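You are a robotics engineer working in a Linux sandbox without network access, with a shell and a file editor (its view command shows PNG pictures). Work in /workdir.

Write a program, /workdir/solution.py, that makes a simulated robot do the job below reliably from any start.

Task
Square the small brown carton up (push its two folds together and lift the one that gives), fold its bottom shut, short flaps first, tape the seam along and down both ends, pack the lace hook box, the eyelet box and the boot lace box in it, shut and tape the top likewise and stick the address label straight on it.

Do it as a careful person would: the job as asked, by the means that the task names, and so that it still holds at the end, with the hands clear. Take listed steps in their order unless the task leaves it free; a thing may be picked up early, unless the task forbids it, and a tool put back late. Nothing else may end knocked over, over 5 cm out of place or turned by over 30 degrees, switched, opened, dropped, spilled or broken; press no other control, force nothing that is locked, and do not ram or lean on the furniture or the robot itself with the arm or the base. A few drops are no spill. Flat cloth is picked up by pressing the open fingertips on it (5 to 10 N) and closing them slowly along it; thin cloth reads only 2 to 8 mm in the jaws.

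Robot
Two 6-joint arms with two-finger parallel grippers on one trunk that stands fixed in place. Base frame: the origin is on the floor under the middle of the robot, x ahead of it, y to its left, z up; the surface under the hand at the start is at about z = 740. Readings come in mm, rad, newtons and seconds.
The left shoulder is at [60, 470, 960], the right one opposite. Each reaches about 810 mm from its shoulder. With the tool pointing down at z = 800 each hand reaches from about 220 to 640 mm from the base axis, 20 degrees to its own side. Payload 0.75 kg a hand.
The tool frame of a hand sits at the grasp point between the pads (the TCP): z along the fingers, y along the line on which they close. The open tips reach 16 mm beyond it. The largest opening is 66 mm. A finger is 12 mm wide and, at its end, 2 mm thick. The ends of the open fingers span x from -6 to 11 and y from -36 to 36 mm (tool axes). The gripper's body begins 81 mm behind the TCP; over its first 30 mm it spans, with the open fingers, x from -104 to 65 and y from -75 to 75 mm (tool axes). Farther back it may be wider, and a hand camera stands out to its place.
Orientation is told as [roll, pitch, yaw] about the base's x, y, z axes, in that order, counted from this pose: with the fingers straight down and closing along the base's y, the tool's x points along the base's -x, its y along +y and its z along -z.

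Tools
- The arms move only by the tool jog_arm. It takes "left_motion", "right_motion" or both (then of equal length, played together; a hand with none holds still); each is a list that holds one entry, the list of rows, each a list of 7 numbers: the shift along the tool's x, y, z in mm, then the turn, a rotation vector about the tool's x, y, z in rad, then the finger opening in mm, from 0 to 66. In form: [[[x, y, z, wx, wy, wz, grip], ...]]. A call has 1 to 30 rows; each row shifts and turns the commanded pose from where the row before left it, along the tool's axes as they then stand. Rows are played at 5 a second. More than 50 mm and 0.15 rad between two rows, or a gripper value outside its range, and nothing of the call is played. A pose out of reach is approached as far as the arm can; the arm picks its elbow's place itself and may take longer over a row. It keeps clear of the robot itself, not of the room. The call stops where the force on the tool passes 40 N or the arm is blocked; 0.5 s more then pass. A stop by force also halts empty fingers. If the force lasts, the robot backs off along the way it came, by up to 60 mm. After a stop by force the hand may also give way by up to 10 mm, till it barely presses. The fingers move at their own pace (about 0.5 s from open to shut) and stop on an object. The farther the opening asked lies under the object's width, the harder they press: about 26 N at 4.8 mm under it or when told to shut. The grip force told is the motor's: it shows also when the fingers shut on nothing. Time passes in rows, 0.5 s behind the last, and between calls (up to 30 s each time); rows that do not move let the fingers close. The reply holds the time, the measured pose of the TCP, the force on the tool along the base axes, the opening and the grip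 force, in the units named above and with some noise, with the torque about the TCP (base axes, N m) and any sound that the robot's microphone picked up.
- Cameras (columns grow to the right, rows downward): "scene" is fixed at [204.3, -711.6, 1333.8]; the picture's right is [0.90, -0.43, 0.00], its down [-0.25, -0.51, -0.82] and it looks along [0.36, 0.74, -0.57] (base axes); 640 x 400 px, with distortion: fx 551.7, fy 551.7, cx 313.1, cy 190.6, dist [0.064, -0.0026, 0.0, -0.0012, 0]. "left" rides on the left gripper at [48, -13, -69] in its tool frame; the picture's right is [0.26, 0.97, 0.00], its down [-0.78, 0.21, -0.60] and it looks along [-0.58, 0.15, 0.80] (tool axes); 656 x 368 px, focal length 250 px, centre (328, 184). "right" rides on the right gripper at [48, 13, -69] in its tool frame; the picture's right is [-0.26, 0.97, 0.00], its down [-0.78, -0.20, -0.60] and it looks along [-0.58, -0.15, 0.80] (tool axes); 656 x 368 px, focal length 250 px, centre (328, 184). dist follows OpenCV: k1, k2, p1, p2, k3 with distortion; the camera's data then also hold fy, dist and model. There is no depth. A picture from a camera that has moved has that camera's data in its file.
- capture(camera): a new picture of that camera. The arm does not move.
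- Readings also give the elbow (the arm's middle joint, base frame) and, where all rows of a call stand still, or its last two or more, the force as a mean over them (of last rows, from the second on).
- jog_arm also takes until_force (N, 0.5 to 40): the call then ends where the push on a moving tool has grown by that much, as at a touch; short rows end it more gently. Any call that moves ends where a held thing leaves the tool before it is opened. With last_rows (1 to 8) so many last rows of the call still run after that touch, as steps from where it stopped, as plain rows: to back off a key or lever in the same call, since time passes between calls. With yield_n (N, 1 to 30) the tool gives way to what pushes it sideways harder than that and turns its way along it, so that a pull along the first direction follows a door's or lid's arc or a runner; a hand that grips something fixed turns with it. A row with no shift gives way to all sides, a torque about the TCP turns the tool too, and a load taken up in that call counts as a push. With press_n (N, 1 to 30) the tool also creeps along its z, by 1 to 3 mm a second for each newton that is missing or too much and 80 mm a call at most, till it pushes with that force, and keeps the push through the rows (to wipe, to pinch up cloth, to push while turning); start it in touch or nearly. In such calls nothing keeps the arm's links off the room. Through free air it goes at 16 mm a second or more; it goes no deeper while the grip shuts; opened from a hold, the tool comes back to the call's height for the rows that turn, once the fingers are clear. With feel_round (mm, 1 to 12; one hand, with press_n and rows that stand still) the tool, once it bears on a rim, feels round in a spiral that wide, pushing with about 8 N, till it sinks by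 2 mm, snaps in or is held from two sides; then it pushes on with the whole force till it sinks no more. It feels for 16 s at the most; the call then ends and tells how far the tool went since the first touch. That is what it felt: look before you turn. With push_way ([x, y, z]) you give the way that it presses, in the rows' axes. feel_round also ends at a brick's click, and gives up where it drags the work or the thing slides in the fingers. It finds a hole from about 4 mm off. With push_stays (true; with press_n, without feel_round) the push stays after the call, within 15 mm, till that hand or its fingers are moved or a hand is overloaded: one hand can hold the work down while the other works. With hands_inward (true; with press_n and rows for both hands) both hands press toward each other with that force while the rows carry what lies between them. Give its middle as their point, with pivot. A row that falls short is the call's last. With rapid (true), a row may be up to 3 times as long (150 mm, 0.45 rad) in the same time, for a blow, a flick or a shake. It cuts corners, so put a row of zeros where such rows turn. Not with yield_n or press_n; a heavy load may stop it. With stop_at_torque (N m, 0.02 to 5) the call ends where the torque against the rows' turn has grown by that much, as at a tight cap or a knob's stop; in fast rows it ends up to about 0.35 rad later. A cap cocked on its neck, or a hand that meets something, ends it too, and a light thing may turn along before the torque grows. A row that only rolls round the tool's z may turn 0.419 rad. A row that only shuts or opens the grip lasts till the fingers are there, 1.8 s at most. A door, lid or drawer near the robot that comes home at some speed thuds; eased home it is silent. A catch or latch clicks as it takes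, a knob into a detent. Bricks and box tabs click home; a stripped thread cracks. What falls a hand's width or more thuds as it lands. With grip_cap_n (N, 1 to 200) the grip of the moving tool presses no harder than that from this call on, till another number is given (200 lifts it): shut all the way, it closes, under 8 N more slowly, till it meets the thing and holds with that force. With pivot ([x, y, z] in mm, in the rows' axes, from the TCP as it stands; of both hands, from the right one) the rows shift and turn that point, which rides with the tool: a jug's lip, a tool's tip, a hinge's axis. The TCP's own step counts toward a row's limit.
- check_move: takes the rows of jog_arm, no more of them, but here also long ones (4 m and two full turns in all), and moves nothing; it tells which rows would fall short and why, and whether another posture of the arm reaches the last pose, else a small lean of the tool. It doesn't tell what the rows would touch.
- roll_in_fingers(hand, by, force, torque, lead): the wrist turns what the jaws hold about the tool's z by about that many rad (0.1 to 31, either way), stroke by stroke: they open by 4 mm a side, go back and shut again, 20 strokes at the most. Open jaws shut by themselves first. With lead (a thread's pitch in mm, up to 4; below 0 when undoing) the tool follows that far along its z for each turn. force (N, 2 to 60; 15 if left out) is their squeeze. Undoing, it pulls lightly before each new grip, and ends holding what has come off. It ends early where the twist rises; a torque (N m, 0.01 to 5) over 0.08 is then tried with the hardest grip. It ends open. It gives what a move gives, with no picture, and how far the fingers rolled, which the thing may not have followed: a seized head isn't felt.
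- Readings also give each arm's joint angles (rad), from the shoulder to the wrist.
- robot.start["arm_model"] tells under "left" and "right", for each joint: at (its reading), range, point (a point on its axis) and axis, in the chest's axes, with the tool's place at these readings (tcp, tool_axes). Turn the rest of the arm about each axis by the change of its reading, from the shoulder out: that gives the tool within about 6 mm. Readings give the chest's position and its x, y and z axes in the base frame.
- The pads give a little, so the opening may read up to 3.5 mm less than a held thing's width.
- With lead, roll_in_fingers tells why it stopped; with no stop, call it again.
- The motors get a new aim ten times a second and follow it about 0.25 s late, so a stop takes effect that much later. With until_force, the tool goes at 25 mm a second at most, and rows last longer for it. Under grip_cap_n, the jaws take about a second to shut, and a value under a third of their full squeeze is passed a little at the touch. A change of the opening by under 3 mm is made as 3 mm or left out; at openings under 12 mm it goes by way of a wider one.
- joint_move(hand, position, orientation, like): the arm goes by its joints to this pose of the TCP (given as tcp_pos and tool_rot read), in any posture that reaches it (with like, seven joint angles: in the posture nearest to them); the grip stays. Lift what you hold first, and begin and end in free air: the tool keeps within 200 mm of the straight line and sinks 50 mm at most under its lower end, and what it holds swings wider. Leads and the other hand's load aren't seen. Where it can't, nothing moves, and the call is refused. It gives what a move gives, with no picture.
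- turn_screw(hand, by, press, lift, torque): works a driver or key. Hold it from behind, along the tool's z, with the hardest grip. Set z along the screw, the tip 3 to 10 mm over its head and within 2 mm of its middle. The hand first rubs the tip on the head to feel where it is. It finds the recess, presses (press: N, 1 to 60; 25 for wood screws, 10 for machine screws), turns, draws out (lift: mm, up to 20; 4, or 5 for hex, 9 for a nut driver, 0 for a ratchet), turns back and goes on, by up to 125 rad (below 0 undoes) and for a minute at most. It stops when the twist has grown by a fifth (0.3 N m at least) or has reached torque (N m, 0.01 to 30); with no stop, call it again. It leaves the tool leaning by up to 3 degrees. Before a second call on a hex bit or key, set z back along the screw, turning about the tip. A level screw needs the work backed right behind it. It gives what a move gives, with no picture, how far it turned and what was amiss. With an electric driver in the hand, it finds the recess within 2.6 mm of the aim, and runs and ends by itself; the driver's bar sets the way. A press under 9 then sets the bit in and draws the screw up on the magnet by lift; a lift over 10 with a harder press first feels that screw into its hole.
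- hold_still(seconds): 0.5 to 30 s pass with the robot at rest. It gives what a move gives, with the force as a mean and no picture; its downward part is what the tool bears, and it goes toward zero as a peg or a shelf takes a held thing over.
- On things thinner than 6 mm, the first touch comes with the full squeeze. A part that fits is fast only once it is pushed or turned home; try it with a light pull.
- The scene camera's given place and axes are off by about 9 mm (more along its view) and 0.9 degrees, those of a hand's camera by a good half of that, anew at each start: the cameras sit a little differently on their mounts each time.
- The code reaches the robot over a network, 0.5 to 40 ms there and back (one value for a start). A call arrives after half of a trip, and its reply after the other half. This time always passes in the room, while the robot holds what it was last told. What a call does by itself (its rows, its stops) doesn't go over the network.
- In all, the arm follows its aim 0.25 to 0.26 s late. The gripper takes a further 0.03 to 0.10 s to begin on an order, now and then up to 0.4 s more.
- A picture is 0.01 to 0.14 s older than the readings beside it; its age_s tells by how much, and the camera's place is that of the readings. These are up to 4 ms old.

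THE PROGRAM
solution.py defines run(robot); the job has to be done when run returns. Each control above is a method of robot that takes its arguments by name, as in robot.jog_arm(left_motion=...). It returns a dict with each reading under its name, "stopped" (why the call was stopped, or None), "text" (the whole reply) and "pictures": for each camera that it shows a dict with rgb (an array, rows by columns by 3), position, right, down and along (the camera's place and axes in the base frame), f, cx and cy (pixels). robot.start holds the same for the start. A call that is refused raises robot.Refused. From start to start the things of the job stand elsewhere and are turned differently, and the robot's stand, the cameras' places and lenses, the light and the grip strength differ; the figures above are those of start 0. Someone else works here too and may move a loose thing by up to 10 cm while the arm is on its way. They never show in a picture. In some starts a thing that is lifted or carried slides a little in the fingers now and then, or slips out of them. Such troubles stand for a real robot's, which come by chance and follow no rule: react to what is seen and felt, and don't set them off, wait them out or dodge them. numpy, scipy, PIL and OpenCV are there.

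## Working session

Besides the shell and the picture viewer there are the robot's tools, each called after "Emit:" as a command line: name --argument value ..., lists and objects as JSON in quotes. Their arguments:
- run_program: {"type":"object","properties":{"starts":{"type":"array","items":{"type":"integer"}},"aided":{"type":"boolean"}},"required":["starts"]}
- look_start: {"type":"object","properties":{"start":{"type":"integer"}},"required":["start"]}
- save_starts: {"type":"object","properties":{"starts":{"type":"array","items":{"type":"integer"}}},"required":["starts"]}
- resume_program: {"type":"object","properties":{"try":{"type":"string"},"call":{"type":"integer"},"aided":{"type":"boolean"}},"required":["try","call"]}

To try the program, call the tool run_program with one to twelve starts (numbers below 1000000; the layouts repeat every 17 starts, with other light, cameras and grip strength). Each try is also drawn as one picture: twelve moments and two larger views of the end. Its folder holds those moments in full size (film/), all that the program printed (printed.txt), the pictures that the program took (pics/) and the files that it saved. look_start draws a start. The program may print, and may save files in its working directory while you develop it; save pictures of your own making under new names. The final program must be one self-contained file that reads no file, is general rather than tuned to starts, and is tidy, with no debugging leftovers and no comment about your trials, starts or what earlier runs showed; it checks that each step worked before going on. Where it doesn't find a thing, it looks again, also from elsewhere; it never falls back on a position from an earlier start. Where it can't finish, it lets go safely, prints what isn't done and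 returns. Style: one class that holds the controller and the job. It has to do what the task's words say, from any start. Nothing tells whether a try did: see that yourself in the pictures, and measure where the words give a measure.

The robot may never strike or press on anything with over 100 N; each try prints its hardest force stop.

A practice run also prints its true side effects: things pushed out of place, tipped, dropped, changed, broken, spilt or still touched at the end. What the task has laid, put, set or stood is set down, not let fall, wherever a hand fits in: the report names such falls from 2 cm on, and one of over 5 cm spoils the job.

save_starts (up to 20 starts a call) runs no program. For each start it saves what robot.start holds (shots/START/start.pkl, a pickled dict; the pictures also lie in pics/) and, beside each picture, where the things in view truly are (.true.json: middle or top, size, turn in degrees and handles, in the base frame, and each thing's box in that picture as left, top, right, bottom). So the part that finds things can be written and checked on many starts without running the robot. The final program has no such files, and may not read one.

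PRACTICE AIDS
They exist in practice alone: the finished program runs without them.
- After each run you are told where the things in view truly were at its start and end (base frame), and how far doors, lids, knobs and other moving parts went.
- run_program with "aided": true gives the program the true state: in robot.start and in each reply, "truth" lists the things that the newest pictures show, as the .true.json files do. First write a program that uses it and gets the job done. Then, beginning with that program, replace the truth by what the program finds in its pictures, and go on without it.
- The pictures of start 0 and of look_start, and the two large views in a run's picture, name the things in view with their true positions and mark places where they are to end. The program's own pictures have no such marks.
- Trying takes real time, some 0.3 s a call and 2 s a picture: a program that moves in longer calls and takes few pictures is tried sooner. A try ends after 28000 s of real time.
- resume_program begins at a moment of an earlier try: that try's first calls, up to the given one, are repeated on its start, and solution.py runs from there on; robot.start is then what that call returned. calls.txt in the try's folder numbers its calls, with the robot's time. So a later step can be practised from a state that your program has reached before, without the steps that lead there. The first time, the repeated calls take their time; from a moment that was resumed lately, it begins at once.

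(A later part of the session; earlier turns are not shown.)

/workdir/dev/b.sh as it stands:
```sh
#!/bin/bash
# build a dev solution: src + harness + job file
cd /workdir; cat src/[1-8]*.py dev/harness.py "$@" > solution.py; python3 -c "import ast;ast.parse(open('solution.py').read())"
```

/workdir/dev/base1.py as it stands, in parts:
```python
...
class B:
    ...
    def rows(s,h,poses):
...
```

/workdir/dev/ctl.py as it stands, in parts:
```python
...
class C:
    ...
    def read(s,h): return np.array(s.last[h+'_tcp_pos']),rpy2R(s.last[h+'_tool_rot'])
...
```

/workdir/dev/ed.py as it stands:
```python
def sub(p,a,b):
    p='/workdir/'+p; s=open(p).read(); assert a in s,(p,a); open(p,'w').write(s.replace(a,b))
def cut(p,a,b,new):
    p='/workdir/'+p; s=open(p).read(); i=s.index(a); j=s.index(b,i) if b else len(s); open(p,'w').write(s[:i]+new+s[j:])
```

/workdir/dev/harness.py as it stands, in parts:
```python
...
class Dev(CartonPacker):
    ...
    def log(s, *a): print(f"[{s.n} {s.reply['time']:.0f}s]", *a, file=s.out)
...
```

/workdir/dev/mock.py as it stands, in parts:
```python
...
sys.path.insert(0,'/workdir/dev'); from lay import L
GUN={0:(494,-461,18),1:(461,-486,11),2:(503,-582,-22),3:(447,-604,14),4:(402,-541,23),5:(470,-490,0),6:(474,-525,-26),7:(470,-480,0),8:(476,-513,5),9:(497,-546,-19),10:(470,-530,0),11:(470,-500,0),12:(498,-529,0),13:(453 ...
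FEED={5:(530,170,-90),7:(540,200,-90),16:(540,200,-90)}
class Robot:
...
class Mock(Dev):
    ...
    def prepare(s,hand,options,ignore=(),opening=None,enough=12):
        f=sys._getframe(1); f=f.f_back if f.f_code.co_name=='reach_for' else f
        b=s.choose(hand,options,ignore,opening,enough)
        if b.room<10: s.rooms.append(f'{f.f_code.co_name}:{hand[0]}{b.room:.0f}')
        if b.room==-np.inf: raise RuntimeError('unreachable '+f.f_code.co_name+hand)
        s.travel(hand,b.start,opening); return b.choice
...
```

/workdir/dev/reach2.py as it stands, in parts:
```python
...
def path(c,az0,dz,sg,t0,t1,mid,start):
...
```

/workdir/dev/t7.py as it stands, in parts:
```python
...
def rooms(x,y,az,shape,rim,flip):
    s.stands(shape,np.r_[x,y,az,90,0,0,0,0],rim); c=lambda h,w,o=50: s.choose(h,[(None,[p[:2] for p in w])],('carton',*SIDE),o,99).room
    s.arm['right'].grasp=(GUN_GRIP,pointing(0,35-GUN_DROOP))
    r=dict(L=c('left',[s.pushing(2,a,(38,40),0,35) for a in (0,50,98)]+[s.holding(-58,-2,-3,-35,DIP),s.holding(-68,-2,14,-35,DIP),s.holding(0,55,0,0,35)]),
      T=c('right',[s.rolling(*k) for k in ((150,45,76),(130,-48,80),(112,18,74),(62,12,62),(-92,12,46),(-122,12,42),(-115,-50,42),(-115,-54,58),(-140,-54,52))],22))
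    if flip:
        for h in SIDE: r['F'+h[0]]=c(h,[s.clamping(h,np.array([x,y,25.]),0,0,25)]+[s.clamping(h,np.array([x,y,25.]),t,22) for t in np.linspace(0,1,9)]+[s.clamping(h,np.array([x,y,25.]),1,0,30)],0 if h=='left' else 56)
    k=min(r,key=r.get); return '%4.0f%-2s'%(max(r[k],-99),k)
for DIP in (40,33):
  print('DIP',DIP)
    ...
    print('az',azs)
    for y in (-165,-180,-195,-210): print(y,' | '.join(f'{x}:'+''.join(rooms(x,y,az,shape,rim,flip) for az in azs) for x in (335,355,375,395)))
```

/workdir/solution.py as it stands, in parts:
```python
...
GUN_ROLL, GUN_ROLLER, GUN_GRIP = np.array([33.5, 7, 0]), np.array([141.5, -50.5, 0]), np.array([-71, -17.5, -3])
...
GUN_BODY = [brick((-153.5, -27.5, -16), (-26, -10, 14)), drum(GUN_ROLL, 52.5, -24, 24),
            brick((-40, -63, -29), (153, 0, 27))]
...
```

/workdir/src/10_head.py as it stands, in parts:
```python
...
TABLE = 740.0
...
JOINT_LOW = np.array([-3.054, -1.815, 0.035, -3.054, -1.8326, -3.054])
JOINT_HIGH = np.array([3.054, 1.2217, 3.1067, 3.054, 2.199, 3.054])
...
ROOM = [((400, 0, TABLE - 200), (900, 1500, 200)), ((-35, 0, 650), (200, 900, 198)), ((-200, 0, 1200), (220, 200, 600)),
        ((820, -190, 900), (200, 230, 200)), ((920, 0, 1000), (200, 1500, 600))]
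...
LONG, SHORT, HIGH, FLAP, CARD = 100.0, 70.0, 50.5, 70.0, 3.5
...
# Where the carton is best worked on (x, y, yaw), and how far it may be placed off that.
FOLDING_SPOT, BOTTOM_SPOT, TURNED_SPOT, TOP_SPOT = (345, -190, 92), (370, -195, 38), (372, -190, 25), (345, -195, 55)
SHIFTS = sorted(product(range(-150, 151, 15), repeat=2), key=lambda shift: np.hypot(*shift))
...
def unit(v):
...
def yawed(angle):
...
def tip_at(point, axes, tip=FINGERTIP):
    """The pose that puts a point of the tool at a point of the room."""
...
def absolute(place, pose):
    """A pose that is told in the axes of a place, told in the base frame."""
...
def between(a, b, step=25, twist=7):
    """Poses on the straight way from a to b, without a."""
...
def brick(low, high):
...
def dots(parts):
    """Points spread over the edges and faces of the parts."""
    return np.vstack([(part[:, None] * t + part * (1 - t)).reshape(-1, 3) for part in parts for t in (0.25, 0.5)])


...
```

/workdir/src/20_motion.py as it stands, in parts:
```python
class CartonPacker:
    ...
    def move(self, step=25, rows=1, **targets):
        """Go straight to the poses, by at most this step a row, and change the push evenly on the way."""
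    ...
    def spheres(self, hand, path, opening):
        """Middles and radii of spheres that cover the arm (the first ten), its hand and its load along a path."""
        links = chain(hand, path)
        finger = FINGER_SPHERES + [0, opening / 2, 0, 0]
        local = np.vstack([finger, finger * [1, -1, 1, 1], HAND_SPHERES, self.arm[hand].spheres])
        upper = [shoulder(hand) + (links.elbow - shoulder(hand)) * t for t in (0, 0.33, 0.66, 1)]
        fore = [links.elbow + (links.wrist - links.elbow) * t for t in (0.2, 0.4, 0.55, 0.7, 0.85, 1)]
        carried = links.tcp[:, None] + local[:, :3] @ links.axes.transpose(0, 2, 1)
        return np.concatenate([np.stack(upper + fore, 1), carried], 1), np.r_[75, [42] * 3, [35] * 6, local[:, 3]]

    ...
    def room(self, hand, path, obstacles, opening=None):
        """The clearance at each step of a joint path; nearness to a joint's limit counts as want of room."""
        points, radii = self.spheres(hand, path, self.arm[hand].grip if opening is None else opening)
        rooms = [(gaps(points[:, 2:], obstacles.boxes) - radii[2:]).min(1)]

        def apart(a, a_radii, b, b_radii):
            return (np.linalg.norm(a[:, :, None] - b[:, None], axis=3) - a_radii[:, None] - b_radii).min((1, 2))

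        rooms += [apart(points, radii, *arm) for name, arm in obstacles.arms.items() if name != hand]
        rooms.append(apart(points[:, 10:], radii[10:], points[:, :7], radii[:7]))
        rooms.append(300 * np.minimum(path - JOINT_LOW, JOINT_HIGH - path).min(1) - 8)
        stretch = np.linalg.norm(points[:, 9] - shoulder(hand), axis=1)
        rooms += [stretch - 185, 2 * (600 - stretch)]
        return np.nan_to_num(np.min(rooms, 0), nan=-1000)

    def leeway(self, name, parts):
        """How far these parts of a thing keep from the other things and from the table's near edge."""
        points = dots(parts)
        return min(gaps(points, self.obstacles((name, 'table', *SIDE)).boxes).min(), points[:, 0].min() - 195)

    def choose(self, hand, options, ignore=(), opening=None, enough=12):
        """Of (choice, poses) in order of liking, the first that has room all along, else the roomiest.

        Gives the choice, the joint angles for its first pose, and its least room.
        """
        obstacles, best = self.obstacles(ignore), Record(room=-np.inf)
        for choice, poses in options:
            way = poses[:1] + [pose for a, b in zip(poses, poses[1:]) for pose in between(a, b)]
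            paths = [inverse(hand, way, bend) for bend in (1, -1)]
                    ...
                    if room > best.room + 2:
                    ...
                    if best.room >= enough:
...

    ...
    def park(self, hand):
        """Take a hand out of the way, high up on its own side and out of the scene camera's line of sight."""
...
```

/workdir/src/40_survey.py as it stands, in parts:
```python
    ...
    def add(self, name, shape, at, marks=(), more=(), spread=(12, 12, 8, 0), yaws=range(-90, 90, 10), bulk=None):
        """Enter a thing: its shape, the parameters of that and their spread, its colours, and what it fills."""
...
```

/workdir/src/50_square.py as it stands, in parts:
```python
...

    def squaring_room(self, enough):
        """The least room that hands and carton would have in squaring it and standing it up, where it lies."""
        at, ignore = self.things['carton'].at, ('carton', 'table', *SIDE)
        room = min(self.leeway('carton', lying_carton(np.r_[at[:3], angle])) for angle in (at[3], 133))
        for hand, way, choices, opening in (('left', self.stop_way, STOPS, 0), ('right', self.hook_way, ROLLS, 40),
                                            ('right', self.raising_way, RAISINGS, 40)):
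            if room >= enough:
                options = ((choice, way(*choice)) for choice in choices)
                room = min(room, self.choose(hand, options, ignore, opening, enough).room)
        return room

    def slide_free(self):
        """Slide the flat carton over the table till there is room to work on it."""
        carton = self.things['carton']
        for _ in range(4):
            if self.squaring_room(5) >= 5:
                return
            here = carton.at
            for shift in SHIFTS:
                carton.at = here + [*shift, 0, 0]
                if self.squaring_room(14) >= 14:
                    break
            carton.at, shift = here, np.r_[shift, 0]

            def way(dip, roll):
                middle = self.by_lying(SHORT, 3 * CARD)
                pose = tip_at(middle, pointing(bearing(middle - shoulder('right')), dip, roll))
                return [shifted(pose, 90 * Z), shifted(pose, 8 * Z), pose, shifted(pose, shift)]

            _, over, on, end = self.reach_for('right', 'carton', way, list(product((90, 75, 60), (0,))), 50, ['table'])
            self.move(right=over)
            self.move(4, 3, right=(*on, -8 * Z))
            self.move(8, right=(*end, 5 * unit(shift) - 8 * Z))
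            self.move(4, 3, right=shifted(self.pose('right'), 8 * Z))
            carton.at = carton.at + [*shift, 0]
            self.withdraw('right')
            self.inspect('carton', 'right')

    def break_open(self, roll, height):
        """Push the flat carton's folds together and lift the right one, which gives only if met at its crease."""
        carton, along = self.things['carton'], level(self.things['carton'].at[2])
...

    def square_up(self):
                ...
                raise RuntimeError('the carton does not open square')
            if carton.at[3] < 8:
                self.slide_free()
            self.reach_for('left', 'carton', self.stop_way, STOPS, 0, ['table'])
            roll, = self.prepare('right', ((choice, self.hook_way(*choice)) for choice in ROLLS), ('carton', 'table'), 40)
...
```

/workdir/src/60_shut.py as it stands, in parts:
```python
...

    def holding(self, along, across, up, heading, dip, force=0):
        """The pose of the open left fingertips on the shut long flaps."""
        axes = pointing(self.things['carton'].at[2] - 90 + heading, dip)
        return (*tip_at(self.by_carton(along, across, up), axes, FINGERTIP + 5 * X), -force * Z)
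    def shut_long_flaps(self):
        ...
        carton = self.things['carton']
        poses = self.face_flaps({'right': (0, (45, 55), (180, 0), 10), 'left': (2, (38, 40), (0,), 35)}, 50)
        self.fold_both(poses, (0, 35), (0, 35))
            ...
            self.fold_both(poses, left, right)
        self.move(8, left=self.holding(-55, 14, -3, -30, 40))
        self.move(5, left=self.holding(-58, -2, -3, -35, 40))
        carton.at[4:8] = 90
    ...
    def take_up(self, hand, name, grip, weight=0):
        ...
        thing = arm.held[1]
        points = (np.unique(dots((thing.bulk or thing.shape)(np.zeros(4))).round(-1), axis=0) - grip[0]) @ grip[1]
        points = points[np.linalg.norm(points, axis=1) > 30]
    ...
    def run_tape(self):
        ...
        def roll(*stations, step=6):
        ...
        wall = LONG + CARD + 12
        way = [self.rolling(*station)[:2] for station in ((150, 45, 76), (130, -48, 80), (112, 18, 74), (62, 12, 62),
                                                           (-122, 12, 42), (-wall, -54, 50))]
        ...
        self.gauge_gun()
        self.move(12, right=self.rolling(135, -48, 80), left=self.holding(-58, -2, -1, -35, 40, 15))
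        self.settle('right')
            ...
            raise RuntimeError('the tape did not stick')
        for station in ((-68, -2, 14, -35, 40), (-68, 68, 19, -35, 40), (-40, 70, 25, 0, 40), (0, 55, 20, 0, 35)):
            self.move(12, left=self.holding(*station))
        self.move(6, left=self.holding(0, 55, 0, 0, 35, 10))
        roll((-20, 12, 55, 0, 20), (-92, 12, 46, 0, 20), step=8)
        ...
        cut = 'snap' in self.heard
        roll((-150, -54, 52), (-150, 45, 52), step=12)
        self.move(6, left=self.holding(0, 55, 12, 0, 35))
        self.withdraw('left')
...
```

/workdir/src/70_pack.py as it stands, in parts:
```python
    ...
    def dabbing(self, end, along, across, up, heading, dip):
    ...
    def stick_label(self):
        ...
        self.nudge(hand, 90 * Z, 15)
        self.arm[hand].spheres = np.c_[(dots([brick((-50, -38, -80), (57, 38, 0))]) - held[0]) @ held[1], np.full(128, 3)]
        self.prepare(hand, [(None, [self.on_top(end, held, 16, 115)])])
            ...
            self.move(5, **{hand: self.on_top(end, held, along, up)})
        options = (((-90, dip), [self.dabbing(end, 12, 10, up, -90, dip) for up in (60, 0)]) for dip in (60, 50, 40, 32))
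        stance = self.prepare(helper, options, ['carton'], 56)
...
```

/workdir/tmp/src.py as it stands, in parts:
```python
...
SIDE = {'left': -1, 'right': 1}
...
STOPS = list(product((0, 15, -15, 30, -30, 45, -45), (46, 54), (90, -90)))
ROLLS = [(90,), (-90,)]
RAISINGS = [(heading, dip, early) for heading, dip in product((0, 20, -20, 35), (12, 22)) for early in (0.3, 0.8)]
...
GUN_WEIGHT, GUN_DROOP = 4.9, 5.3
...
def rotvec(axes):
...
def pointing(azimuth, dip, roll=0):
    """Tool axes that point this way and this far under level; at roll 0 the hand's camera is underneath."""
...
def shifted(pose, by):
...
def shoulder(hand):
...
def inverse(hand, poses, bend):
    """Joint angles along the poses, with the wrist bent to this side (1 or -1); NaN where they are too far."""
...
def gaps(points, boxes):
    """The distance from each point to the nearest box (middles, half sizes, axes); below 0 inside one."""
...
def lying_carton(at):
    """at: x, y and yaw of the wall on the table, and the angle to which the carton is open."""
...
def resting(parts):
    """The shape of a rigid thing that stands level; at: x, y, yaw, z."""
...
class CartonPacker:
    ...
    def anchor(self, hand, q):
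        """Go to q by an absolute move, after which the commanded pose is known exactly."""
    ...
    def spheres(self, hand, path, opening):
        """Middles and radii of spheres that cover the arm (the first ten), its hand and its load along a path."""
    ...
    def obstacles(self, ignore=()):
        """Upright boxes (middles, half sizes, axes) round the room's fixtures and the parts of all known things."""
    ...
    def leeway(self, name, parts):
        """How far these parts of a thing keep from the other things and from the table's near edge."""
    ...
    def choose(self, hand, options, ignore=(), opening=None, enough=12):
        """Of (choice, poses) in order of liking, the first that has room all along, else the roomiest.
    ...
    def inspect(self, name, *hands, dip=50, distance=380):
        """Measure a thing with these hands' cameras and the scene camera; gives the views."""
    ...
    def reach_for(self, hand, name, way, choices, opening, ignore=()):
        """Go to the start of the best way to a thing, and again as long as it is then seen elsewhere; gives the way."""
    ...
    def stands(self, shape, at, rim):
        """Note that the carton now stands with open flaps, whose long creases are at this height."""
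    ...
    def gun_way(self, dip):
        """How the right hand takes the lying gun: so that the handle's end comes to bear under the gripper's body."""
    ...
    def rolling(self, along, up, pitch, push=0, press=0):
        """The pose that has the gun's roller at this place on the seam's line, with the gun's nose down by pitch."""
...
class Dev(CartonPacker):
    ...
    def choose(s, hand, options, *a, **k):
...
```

```bash
cd /workdir && cat > dev/j2.py <<'EOF'
GUN={0:(494,-461,18),1:(461,-486,11),4:(402,-541,23),6:(474,-525,-26),13:(453,-481,3),14:(441,-512,3),20:(400,-470,0),21:(400,-470,-25),22:(420,-440,25)}
def chk(s,poses,tag):
    cur=s.arm['right'].command; rows=[]
    for p,R in poses: rows.append(np.r_[cur[1].T@(p-cur[0]),rotvec(cur[1].T@R),22].tolist()); cur=(p,R)
    r=s.robot.check_move(right_motion=[rows]); s.log(tag,[round(np.linalg.norm(p-200*R[:,2]-shoulder('right'))) for p,R in poses],r['text'][:330])
def job(s):
    s.arm['right'].grasp=(GUN_GRIP,pointing(0,35-GUN_DROOP))
    for x,y,az in ((350,-190,40),(340,-190,48)):
        s.stands(upright_carton,np.r_[x,y,az,90,0,0,0,0],843.5)
        s.anchor('right',inverse('right',[s.rolling(-62,12,50)],1)[0])
        chk(s,[s.rolling(*k)[:2] for k in ((-92,12,46),(-107,12,44),(-122,12,42),(-122,-8,42),(-115,-20,42),(-115,-30,42),(-115,-40,42),(-115,-50,42),(-115,-70,42))],az)
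    s.add('tape gun',resting(GUN_BODY),(0,0,0,769))
    s.anchor('right',inverse('right',[(np.array([480,-480,950.]),pointing(0,35))],-1)[0])
    for k,g in GUN.items():
        s.things['tape gun'].at[:3]=g; w=s.gun_way(35); chk(s,[shifted(w[0],[60,0,60]),w[0],w[1],w[2]],(k,np.degrees(inverse('right',w[1:2],-1)).round()))
EOF
dev/b.sh dev/j2.py
```

```text
(no output)
```

Emit:
run_program --starts '[5]' --aided true

```text
start 5: the program ran to its end; ended at 5 s after 14 calls; force stops 0; side effects: none; picture: runs/064_start5/film.png
truly, at the start (base frame, mm): small brown carton middle [405.0, -157.0, 742.0], turned -93.0 degrees; lace hook box middle [316.0, 203.0, 766.0], turned -86.0 degrees; small brown carton inside top [361.0, -155.0, 813.0], turned -93.0 degrees; eyelet box middle [321.0, 117.0, 765.0], turned -86.0 degrees; boot lace box middle [327.0, 33.0, 764.0], turned -86.0 degrees; address label middle [461.0, 171.0, 815.0], turned -101.0 degrees; small brown carton back wall middle [398.0, -297.0, 751.0], turned to 178.0 degrees (shut 90.0, open 0.0); small brown carton left wall middle [407.0, -127.0, 748.0], turned to 2.0 degrees (shut 90.0, open 0.0); small brown carton left bottom flap middle [325.0, -122.0, 748.0], turned to 0.0 degrees (shut 90.0, open 0.0); small brown carton front bottom flap middle [319.0, -152.0, 742.0], turned to 0.0 degrees (shut 90.0, open 0.0); small brown carton back bottom flap middle [312.0, -292.0, 751.0], turned to 0.0 degrees (shut 90.0, open 0.0); small brown carton right wall middle [396.0, -327.0, 744.0], turned to 2.0 degrees (shut 90.0, open 0.0); small brown carton right bottom flap middle [314.0, -322.0, 744.0], turned to -0.0 degrees (shut 90.0, open 0.0); small brown carton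 left top flap middle [489.0, -131.0, 748.0], turned to 0.0 degrees (shut 90.0, open 0.0); small brown carton front top flap middle [492.0, -162.0, 742.0], turned to 0.0 degrees (shut 90.0, open 0.0); small brown carton back top flap middle [484.0, -301.0, 751.0], turned to 0.0 degrees (shut 90.0, open 0.0)
truly, at the end (base frame, mm): small brown carton middle [405.0, -157.0, 742.0], turned -93.0 degrees; lace hook box middle [316.0, 203.0, 766.0], turned -86.0 degrees; small brown carton inside top [361.0, -155.0, 813.0], turned -93.0 degrees; eyelet box middle [321.0, 117.0, 765.0], turned -86.0 degrees; boot lace box middle [327.0, 33.0, 764.0], turned -86.0 degrees; address label middle [461.0, 171.0, 815.0], turned -101.0 degrees; red tape gun middle [472.0, -548.0, 769.0], turned -10.0 degrees; small brown carton right top flap middle [479.0, -331.0, 744.0], turned to -0.0 degrees (shut 90.0, open 0.0); small brown carton back top flap middle [484.0, -301.0, 751.0], turned to 0.0 degrees (shut 90.0, open 0.0); small brown carton right wall middle [396.0, -327.0, 744.0], turned to 2.0 degrees (shut 90.0, open 0.0); small brown carton back wall middle [398.0, -297.0, 751.0], turned to 178.0 degrees (shut 90.0, open 0.0); small brown carton right bottom flap middle [314.0, -322.0, 744.0], turned to -0.0 degrees (shut 90.0, open 0.0); small brown carton back bottom flap middle [312.0, -292.0, 751.0], turned to 0.0 degrees (shut 90.0, open 0.0); goods board middle [321.0, 119.0, 744.0], turned -86.0 degrees; label feeder middle [486.0, 167.0, 777.0], turned -101.0 degrees; small brown carton front top flap middle [492.0, -162.0, 742.0], turned to 0.0 degrees (shut 90.0, open 0.0)
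truly, parts that move: small brown carton back wall turns from 90 (shut) to 0 (open) degrees: 178 at the start, 178 to 178 on the way, 178 at the end; small brown carton left wall turns from 90 (shut) to 0 (open) degrees: 2 at the start, 2 to 2 on the way, 2 at the end; small brown carton left bottom flap turns from 90 (shut) to 0 (open) degrees: 0 at the start, 0 to 0 on the way, 0 at the end; small brown carton front bottom flap turns from 90 (shut) to 0 (open) degrees: 0 at the start, 0 to 0 on the way, 0 at the end; small brown carton back bottom flap turns from 90 (shut) to 0 (open) degrees: 0 at the start, 0 to 0 on the way, 0 at the end; small brown carton right wall turns from 90 (shut) to 0 (open) degrees: 2 at the start, 2 to 2 on the way, 2 at the end; small brown carton right bottom flap turns from 90 (shut) to 0 (open) degrees: -0 at the start, -0 to -0 on the way, -0 at the end; small brown carton left top flap turns from 90 (shut) to 0 (open) degrees: 0 at the start, 0 to 0 on the way, 0 at the end
```

```bash
cd /workdir && cat $(ls -dt runs/*|head -1)/log.txt | cut -c1-480
```

```text
[1 2s] 40 [221, 207, 195, 176, 166, 157, 148, 140, 123] right hand would fall short: row 4, 5, 6, 7, 8, 9 (row 4: the arm would meet the robot's body; short by 11.0 mm and 0.0 rad; no clear posture reaches the last pose from here; it does with the tool turned by [-0.227, 0.105, 0.087] rad about the base axes)
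[2 3s] 48 [239, 226, 216, 200, 191, 183, 175, 168, 155] right hand would fall short: row 9 (row 9: the arm would meet the robot's body; short by 13.0 mm and 0.0 rad; no clear posture reaches the last pose from here; it does with the tool turned by [-0.227, 0.087, 0.087] rad about the base axes)
[3 5s] (0, array([[-23.,  30., 147., -43., -53.,   2.]])) [269, 208, 227, 244] every row is in reach
[3 5s] (1, array([[-28.,  30., 155., -37., -59.,  -4.]])) [228, 167, 189, 206] every row is in reach
[3 5s] (4, array([[-58.,  30., 147., -83., -55.,   4.]])) [258, 218, 230, 236] every row is in reach
[3 5s] (6, array([[ 13.,  30., 154.,  37., -58.,   3.]])) [239, 174, 196, 213] every row is in reach
[3 5s] (13, array([[-16.,  31., 160., -17., -66.,  -4.]])) [202, 136, 163, 183] every row is in reach
[3 5s] (14, array([[-29.,  31., 160., -29., -65.,  -7.]])) [200, 139, 164, 182] every row is in reach
[3 5s] (20, array([[-11.,  40., 170.,  -9., -85.,  -6.]])) [147, 77, 113, 133] right hand would fall short: row 2, 3, 4 (row 2: the arm would meet the robot's body; short by 4.0 mm and 0.0 rad; no clear posture reaches the last pose from here; it does with the tool turned by [-0.105, 0.192, -0.157] rad about the base axes)
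[3 5s] (21, array([[ 41.,  32., 162.,  59., -62.,  15.]])) [189, 133, 154, 166] right hand would fall short: row 3, 4 (row 3: the arm would meet the robot's body; short by 8.0 mm and 0.0 rad; another posture of the arm reaches the last pose)
[3 5s] (22, array([[-34.,  30., 157., -55., -59.,  -7.]])) [219, 161, 180, 193] every row is in reach
[3 5s] END real 4
```

```bash
cd /workdir && sed -i 's/5:(470,-490,0)/5:(472,-548,-10)/; s/5:(530,170,-90)/5:(486,167,-101)/' dev/mock.py && cat > dev/t8.py <<'EOF'
exec(open('/workdir/dev/mock.py').read())
s=Mock(5); s.things={}; ob=s.obstacles(SIDE); s.arm['right'].grasp=(GUN_GRIP,pointing(0,35-GUN_DROOP))
def show(tag,poses,bend):
    q=inverse('right',poses,bend); P,r=s.spheres('right',q,22); d=np.linalg.norm(P[:,10:,None]-P[:,None,:7],axis=3)-r[10:,None]-r[:7]
    g=gaps(P[:,2:],ob.boxes)-r[2:]
    print(tag,'self',[(round(x.min()),*map(int,np.unravel_index(x.argmin(),x.shape))) for x in d],'room',[(round(x.min()),int(x.argmin())+2) for x in g][-3:])
for x,y,az in ((350,-190,40),(340,-190,48)):
    s.stands(upright_carton,np.r_[x,y,az,90,0,0,0,0],843.5); show(az,[s.rolling(*k) for k in ((-122,12,42),(-122,-8,42),(-115,-20,42),(-115,-30,42),(-115,-40,42),(-115,-50,42),(-115,-70,42))],1)
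s.add('tape gun',resting(GUN_BODY),(0,0,0,769))
for k,g in {4:(402,-541,23),13:(453,-481,3),20:(400,-470,0),21:(400,-470,-25),22:(420,-440,25)}.items():
    s.things['tape gun'].at[:3]=g; show(k,s.gun_way(35)[:3],-1)
EOF
python3 dev/t8.py
```

```text
40 self [(-7, 10, 0), (-23, 10, 0), (-25, 10, 0), (-30, 10, 0), (-34, 10, 0), (-36, 10, 0), (-36, 10, 0)] room [(104, 15), (94, 15), (74, 15)]
48 self [(7, 10, 0), (-5, 10, 0), (-8, 10, 0), (-12, 10, 0), (-15, 10, 0), (-17, 10, 0), (-17, 10, 0)] room [(104, 15), (94, 15), (74, 15)]
4 self [(87, 22, 6), (87, 22, 6), (87, 22, 6)] room [(40, 25), (9, 9), (8, 9)]
13 self [(66, 22, 0), (75, 20, 6), (78, 20, 6)] room [(73, 25), (21, 10), (11, 10)]
20 self [(9, 22, 0), (38, 20, 6), (46, 20, 6)] room [(20, 25), (0, 32), (-2, 9)]
21 self [(43, 22, 0), (70, 22, 0), (82, 19, 6)] room [(26, 26), (8, 9), (1, 9)]
22 self [(74, 22, 0), (85, 22, 6), (84, 22, 6)] room [(61, 25), (19, 9), (11, 10)]
```

```bash
cd /workdir && sed -i 's/np.r_\[75, \[42\] \* 3/np.r_[62, [42] * 3/; s/stretch - 185, 2 \* (600 - stretch)/stretch - 125, 2 * (602 - stretch)/' src/20_motion.py && sed -i 's/((150,45,76),/((145,-5,74),/; s/(-140,-54,52))/(-135,-54,54))/; s/for DIP in (40,33)/for DIP in (34,)/; s/for x in (335,355,375,395)/for x in (335,350,365,380)/; s/(-165,-180,-195,-210)/(-160,-175,-190,-205,-220)/' dev/t7.py && python3 dev/t7.py
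```

```text
DIP 34
az (25, 30, 35, 40, 45)
-160 335: -99T   -1L   -1Fl  -2Fl  -3Fl | 350:  -5L    1L    4Fl   1Fl  -2Fl | 365:  -2L    4L    5T  -99T  -99T  | 380:   3L   -3T  -99T  -99T  -99T 
-175 335: -99T    1Fl  -1Fl  -2Fl  -3Fl | 350:   2L    7Fr   4Fl   1Fl  -2Fl | 365:   5L    7Fr   7Fr   4Fl  -7T  | 380:   7Fr   7Fr  -4T  -99T  -99T 
-190 335: -99T  -99T  -99T   -2Fl  -3Fl | 350:  -6T    7Fr   4Fl   1Fl  -2Fl | 365:   7Fr   7Fr   7Fr   4Fl  -2Fr | 380:   3L    7Fr   7Fr  -3T  -99T 
-205 335: -99T  -99T  -99T  -99T   -3Fl | 350: -99T  -99T   -4T    1Fl  -2Fl | 365: -99L   -4L   -1L   -1L   -4L  | 380: -99L  -99L  -99L  -99L  -99L 
-220 335: -99L  -99T  -99T  -99T  -99L  | 350: -99L  -99L  -99L  -99L  -99L  | 365: -99L  -99L  -99L  -99L  -99L  | 380: -99L  -99L  -99L  -99L  -99L 
az (35, 40, 45, 50, 55, 60, 65)
-160 335: -16L  -14L  -12T    4T    6L   11L    7L  | 350: -21L  -14L   -5L    7L   10L   17L   18L  | 365: -21L  -12L   -1L    8L   14T    5T   -3T  | 380: -16L   -8L   -0L    2T  -99T  -99T  -99T 
-175 335: -15T  -25T  -19T    1T   17L   11L  -99L  | 350: -14L  -15T   -5T   16T   22L   18L  -99L  | 365: -13L   -3L    8L   17L   27L   12L  -99L  | 380:  -9L    0L    8L   18T    8T   -0T  -99L 
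-190 335: -99T  -36T  -22T    2T   17L  -99L  -99L  | 350: -23T  -23T   -8T   16T   16L  -99L  -99L  | 365: -15T  -10T    7T   28L   10L  -99L  -99L  | 380:  -4T    4T   18L   20L   -0L  -99L  -99L 
-205 335: -99T  -43T  -23T    4T  -99L  -99L  -99L  | 350: -35T  -29T   -8T   13L  -99L  -99L  -99L  | 365: -25T  -15T    7T   -0L  -99L  -99L  -99L  | 380: -99L   -8L  -99L  -99L  -99L  -99L  -99L 
-220 335: -99T  -45T  -19T  -99L  -99L  -99L  -99L  | 350: -99L  -99L  -99L  -99L  -99L  -99L  -99L  | 365: -99L  -99L  -99L  -99L  -99L  -99L  -99L  | 380: -99L  -99L  -99L  -99L  -99L  -99L  -99L 
```

```bash
cd /workdir && python3 - <<'EOF'
import sys; sys.path.insert(0,'/workdir/dev')
from ed import *
sub('src/10_head.py','(345, -190, 92), (370, -195, 38), (372, -190, 25), (345, -195, 55)','(350, -185, 92), (366, -183, 34), (368, -185, 25), (362, -180, 52)')
sub('src/60_shut.py','(38, 40), (0,), 35)','(38, 36), (0,), 35)')
sub('src/60_shut.py','''    def holding(self, along, across, up, heading, dip, force=0):
        """The pose of the open left fingertips on the shut long flaps."""
        axes = pointing(self.things['carton'].at[2] - 90 + heading, dip)''','''    def holding(self, along, across, up, heading, force=0):
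        """The pose of the open left fingertips on the shut long flaps."""
        axes = pointing(self.things['carton'].at[2] - 90 + heading, 35)''')
sub('src/60_shut.py','-30, 40))','-30))'); sub('src/60_shut.py','-3, -35, 40))','-3, -35))'); sub('src/60_shut.py','-1, -35, 40, 15)','-1, -35, 15)')
sub('src/60_shut.py','((-68, -2, 14, -35, 40), (-68, 68, 19, -35, 40), (-40, 70, 25, 0, 40), (0, 55, 20, 0, 35))','((-64, 0, 14, -35), (-68, 68, 19, -35), (-40, 70, 25, 0), (0, 55, 20, 0))')
sub('src/60_shut.py','(0, 55, 0, 0, 35, 10)','(0, 55, 0, 0, 10)'); sub('src/60_shut.py','(0, 55, 12, 0, 35)','(0, 55, 12, 0)')
sub('src/60_shut.py','((150, 45, 76), (130','((145, -5, 74), (130')
sub('src/60_shut.py','roll((-150, -54, 52), (-150, 45, 52), step=12)','roll((-135, -54, 55), (-135, 45, 55), step=12)')
EOF
timeout 550 python3 dev/t6.py
```

```text
0 ok drag[-90. -16.] B[0. 0.] return_gun:r-8 turn_over:r-27 return_gun:r-8 1041s cpu18
1 unreachable slide_freeright @square_up>slide_free>reach_for slide_free:r-inf 26s cpu5
2 the left arm cannot reach its place @stick_label>move>play drag[ -0. -16.] B[0. 0.] turn_over:r7 stick_label:r-2 985s cpu7
3 the left arm cannot reach its place @stick_label>move>play drag[-60.  74.] B[0. 0.] turn_over:r7 stick_label:r-18 1062s cpu10
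4 there is no place to pass the eyelet box on @pack>pass_on square_up:r6 drag[-0. -1.] B[0. 0.] fetch_gun:r8 return_gun:r2 turn_over:r7 turn_over:l-25 601s cpu4
5 there is no place to pass the lace hook box on @pack>pass_on drag[-0. -1.] B[0. 0.] turn_over:r7 turn_over:l-19 497s cpu6
6 unreachable slide_freeright @square_up>slide_free>reach_for slide_free:r-1 slide_free:r-inf 28s cpu3
7 ok drag[ -0. -31.] B[0. 0.] turn_over:r-3 1096s cpu7
8 ok drag[ 0. -1.] B[0. 0.] turn_over:r7 1071s cpu6
9 unreachable slide_freeright @square_up>slide_free>reach_for slide_free:r-21 slide_free:r-inf 31s cpu4
10 unreachable slide_freeright @square_up>slide_free>reach_for slide_free:r-inf 26s cpu4
11 ok drag[ 0. -1.] B[0. 0.] turn_over:r7 1081s cpu10
12 ok drag[-30.  -1.] B[0. 0.] turn_over:r7 1036s cpu7
13 unreachable slide_freeright @square_up>slide_free>reach_for slide_free:r-22 slide_free:r-inf 25s cpu5
14 there is no place to pass the boot lace box on @pack>pass_on drag[-0. -1.] B[0. 0.] turn_over:r7 turn_over:l-17 622s cpu7
15 unreachable slide_freeright @square_up>slide_free>reach_for slide_free:r-60 slide_free:r-inf 29s cpu4
16 unreachable slide_freeright @square_up>slide_free>reach_for slide_free:r-9 slide_free:r-inf 28s cpu4
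```

```bash
cd /workdir && cat > dev/t8.py <<'EOF'
exec(open('/workdir/dev/mock.py').read())
def comp(s,full=True):
    at=s.things['carton'].at; ig=('carton','table',*SIDE); r=[s.leeway('carton',lying_carton(np.r_[at[:3],a])) for a in (2,133)]
    for hand,way,ch,o in (('left',s.stop_way,STOPS,0),('right',s.hook_way,ROLLS,40),('right',s.raising_way,RAISINGS,40)):
        if full or min(r)>0: r.append(s.choose(hand,((c,way(*c)) for c in ch),ig,o,20).room)
    return np.maximum(r,-99)
for i in range(17):
    s=Mock(i); c=s.things['carton']; a=c.at.copy(); r0=comp(s); best=(-99,)
    for sh in product(range(-120,121,20),repeat=2):
        c.at=a+[*sh,0,0]; r=comp(s,False); m=min(r.min(),14)-np.hypot(*sh)/100
        if m>best[0]: best=(m,sh,r.round())
    print(i,a[:3],r0.round(),*best[1:],flush=True)
EOF
timeout 550 python3 dev/t8.py
```

```text
0 [475. -49. -81.] [-11.   8.   2.  14.  51.] (-80, -20) [66. 19. 16. 16. 25.]
1 [ 367. -154.  -81.] [38. 23. 26.  3. 15.] (0, 40) [38. 23. 16. 15. 15.]
2 [ 422. -148.  -95.] [69.  3. 15. 59. 31.] (0, -20) [69. 19. 23. 44. 33.]
3 [ 440. -278.  -76.] [ 18.  39. -99. -25.  41.] (-60, 80) [44. 21. 22. 18. 19.]
4 [ 396. -182.  -97.] [23. 11. 11.  6. 25.] (-20, 0) [20. 13. 13. 14. 12.]
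5 [ 405. -157.  -93.] [42. 16. 20. 50. 26.] (0, 0) [42. 16. 20. 50. 26.]
6 [ 361. -193.  -65.] [ 15. -25.  23.  -5.  17.] (40, 20) [ 9. 15. 24. 15. 34.]
7 [440. -61. -93.] [55. 28.  3. 30. 37.] (-20, -20) [75. 38. 14. 35. 26.]
8 [ 395. -104.  -88.] [76. 20. 14. 37. 23.] (0, -20) [76. 32. 25. 32. 24.]
9 [ 448. -231. -125.] [ 17. -38. -99.  52.  62.] (-20, 0) [ -2. -18.]
10 [ 380. -164. -114.] [-22.   4.  23.  36.  30.] (40, -20) [18. 11. 22. 53. 42.]
11 [ 418. -100.  -90.] [73. 38. 20. 24. 26.] (0, 0) [73. 38. 20. 24. 26.]
12 [ 468. -200.  -90.] [29. 32. 19. -5. 41.] (-40, 0) [30. 66. 26. 22. 35.]
13 [ 395. -118.  -76.] [50. 24.  6.  5. 20.] (-20, 20) [28. 13. 11. 11. 20.]
14 [ 426. -173. -108.] [14.  8. 32. 38. 40.] (0, 0) [14.  8. 32. 38. 40.]
15 [ 452. -219.  -62.] [-47.  15.  34. -12.  27.] (-60, 0) [10. -0.]
16 [ 407. -247. -100.] [ 14.   9. -14.  21.  28.] (-20, -20) [-0. 17.]
```

```bash
cd /workdir && cat >> dev/harness.py <<'EOF'
def why(s,hand,poses,ignore=(),opening=None):
    way=poses[:1]+[p for a,b in zip(poses,poses[1:]) for p in between(a,b)]; ob=s.obstacles(ignore); out=[]
    names=['table','base','mast','leaflet','wall']['table' in ignore:]+[n for n,t in s.things.items() if n not in ignore for _ in (t.bulk or t.shape)(t.at)]
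    for bend in (1,-1):
        q=inverse(hand,way,bend)
        if not np.isfinite(q).all(): return 'far@%d/%d'%(np.isnan(q).any(1).argmax(),len(q))
        P,r=s.spheres(hand,q,s.arm[hand].grip if opening is None else opening); T={}
        for k,n in enumerate(names):
            g=gaps(P[:,2:],[b[k:k+1] for b in ob.boxes])-r[2:]; T[f'{n}#{k}/s{g.min(0).argmin()+2}']=g.min(1)
        for h,(p,pr) in ob.arms.items():
            if h!=hand: T['arm']=(np.linalg.norm(P[:,:,None]-p[:,None],axis=3)-r[:,None]-pr).min((1,2))
        d=np.linalg.norm(P[:,10:,None]-P[:,None,:7],axis=3)-r[10:,None]-r[:7]; T[f'self/s{d.min((0,2)).argmin()+10}']=d.min((1,2))
        m=np.minimum(q-JOINT_LOW,JOINT_HIGH-q); T[f'joint{m.min(0).argmin()}']=300*m.min(1)-8; st=np.linalg.norm(P[:,9]-shoulder(hand),axis=1); T['near']=st-125; T['far']=2*(602-st); T['straight']=200*np.abs(q[:,4])-25
        k=min(T,key=lambda k:T[k].min()); out.append((T[k].min(),f'{k}@{T[k].argmin()}/{len(q)}'))
    return max(out)[1]
EOF
python3 - <<'EOF'
import sys; sys.path.insert(0,'/workdir/dev')
from ed import *
sub('dev/mock.py','''        b=s.choose(hand,options,ignore,opening,enough)
        if b.room<10: s.rooms.append(f'{f.f_code.co_name}:{hand[0]}{b.room:.0f}')''','''        seen=[]; b=s.choose(hand,((seen.append(o) or o) for o in options),ignore,opening,enough)
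        if b.room<6: s.rooms.append(f"{f.f_code.co_name}:{hand[0]}{b.room:.0f}({why(s,hand,next((p for c,p in seen if c is getattr(b,'choice',0)),seen[0][1]),ignore,opening)})")''')
cut('src/50_square.py','    def squaring_room','    def break_open','''    def squaring_room(self, enough):
        """The least room that hands and carton would have in squaring it and standing it up, where it lies."""
        at, ignore = self.things['carton'].at, ('carton', 'table', *SIDE)
        room = self.leeway('carton', lying_carton(np.r_[at[:3], 133]), tuple(self.things))
        for hand, way, choices, opening in (('right', self.hook_way, ROLLS, 40), ('left', self.stop_way, STOPS, 0),
                                            ('right', self.raising_way, RAISINGS, 40)):
            if room >= enough:
                options = ((choice, way(*choice)) for choice in choices)
                room = min(room, self.choose(hand, options, ignore, opening, enough).room)
        return room

    def roomy_place(self):
        """The nearest place for the flat carton that leaves good room to work, or else as much as there is."""
        carton = self.things['carton']
        here = carton.at
        places = [np.array([*place, here[3]], float)
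                  for place in product(range(340, 480, 15), range(-240, -50, 15), range(-111, -68, 7))]
        places.sort(key=lambda at: np.linalg.norm((at - here) * [1, 1, 3, 0]))
        try:
            for enough in (16, 10, 5, 0):
                for carton.at in places:
                    if self.leeway('carton', lying_carton(carton.at)) > enough and self.squaring_room(enough) >= enough:
                        return carton.at
        finally:
            carton.at = here
        raise RuntimeError('there is no room to square the carton')

    def slide_flat(self):
        """Press on the flat carton with both hands and slide it to where there is room to work on it."""
        carton, goal = self.things['carton'], self.roomy_place()

        def way(hand, heading, dip):
            pose = tip_at(np.array([SHORT + 100 * SIDE[hand], 0, 3 * CARD]), pointing(heading, dip))
            start, end = (absolute((np.r_[at[:2], TABLE], yawed(at[2])), pose) for at in (carton.at, goal))
            return [shifted(start, 80 * Z), start, end, shifted(end, 40 * Z)]

        ways = {}
        for hand, headings in (('left', (30, 0, 60, 90)), ('right', (120, 90, 150))):
            choices = list(product(headings, (65, 80, 50, 40)))
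            ways[hand] = self.reach_for(hand, 'carton', partial(way, hand), choices, 30, ['table'])
        self.move(**{hand: shifted(ways[hand][1], 8 * Z) for hand in SIDE})
        self.move(4, 3, **{hand: (*ways[hand][1], -8 * Z) for hand in SIDE})
        self.move(8, **{hand: (*end, 4 * unit(end[0] - start[0]) - 8 * Z) for hand, (_, start, end, _) in ways.items()})
        self.move(4, 3, **{hand: ways[hand][2] for hand in SIDE})
        carton.at = goal
        self.move(8, **{hand: ways[hand][3] for hand in SIDE})
        self.park('left')
        self.inspect('carton', 'right')

''')
sub('src/50_square.py','''            if carton.at[3] < 8:
                self.slide_free()
''','''            for enough in (8, 4, 0):
                if carton.at[3] < 8 and self.squaring_room(enough) < enough:
                    self.slide_flat()
''')
sub('src/50_square.py',"lying_carton(np.r_[at[:3], 133]), tuple(self.things))","lying_carton(np.r_[at[:3], 133]), False)")
cut('src/20_motion.py','    def leeway','    def choose','''    def leeway(self, name, parts, fixtures=True):
        """How far these parts of a thing keep from the other things, the room's fixtures and the table's edge."""
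        points, boxes = dots(parts), self.obstacles((name, *SIDE)).boxes
        room = gaps(points, [column[1 if fixtures else len(ROOM):] for column in boxes]).min()
        return min(room, points[:, 0].min() - 185) if fixtures else room

''')
sub('src/10_head.py','''    return np.vstack([(part[:, None] * t + part * (1 - t)).reshape(-1, 3) for part in parts for t in (0.25, 0.5)])''','''    points = np.vstack([(part[:, None] * t + part * (1 - t)).reshape(-1, 3) for part in parts for t in (0.25, 0.5)])
    return points[np.unique(np.round(points / 12) @ [1e6, 1e3, 1], return_index=True)[1]]''')
sub('src/60_shut.py','(np.unique(dots((thing.bulk or thing.shape)(np.zeros(4))).round(-1), axis=0) - grip[0])','(dots((thing.bulk or thing.shape)(np.zeros(4))) - grip[0])')
sub('src/70_pack.py','''        self.arm[hand].spheres = np.c_[(dots([brick((-50, -38, -80), (57, 38, 0))]) - held[0]) @ held[1], np.full(128, 3)]''','''        hanging = (dots([brick((-50, -38, -80), (57, 38, 0))]) - held[0]) @ held[1]
        self.arm[hand].spheres = np.c_[hanging, np.full(len(hanging), 3)]''')
sub('src/70_pack.py','''[self.dabbing(end, 12, 10, up, -90, dip) for up in (60, 0)]) for dip in (60, 50, 40, 32))''','''[self.dabbing(end, *at, -90, dip) for at in ((12, 16, 60), (12, 16, 0))])
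                   for dip in ((60, 50) if helper == 'right' else (40, 35)))''')
EOF
timeout 580 python3 dev/t6.py
```

```text
0 ok drag[-45. -27.] B[0. 0.] return_gun:r-9(leaflet#2/s146@0/5) turn_over:r-27(tape gun#12/s30@3/40) return_gun:r-9(leaflet#2/s146@0/5) 1046s cpu10
1 ok drag[18.  3.] B[0. 0.] turn_over:r-6(tape gun#12/s30@3/40) 1042s cpu10
2 the left arm cannot reach its place @stick_label>move>play drag[ -7. -18.] B[0. 0.] stick_label:r-2(carton#8/s25@3/10) 989s cpu6
3 unreachable slide_flatleft @square_up>slide_flat>reach_for slide_flat:l-inf(far@0/10) 8s cpu0
4 there is no place to pass the eyelet box on @pack>pass_on drag[-11.   1.] B[0. 0.] return_gun:r2(base#0/s9@4/5) turn_over:l-25(lace hook box#5/s25@18/19) 626s cpu5
5 there is no place to pass the lace hook box on @pack>pass_on drag[-0. -1.] B[0. 0.] turn_over:l-19(boot lace box#7/s25@18/19) 495s cpu5
6 ok drag[ 9. 42.] B[0. 0.] 1051s cpu8
7 ok drag[-10. -30.] B[0. 0.] turn_over:r-3(tape gun#12/s30@3/40) 1103s cpu7
8 ok drag[ 0. -1.] B[0. 0.] 1070s cpu6
9 unreachable slide_flatleft @square_up>slide_flat>reach_for slide_flat:l-inf(far@0/10) 9s cpu0
10 ok drag[ 20. -17.] B[0. 0.] turn_over:l-20(boot lace box#7/s25@18/19) 1023s cpu10
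11 ok drag[ 0. -1.] B[0. 0.] 1077s cpu8
12 unreachable slide_flatleft @square_up>slide_flat>reach_for slide_flat:l-inf(far@0/9) 7s cpu0
13 ok drag[ 5. -3.] B[0. 0.] turn_over:r-5(tape gun#12/s30@3/40) 1032s cpu9
14 there is no place to pass the boot lace box on @pack>pass_on drag[-0. -1.] B[0. 0.] turn_over:l-17(lace hook box#5/s25@18/19) 622s cpu7
15 unreachable slide_flatleft @square_up>slide_flat>reach_for slide_flat:l-inf(far@0/10) 8s cpu0
16 unreachable slide_flatleft @square_up>slide_flat>reach_for slide_flat:l-inf(far@0/11) 8s cpu3
```

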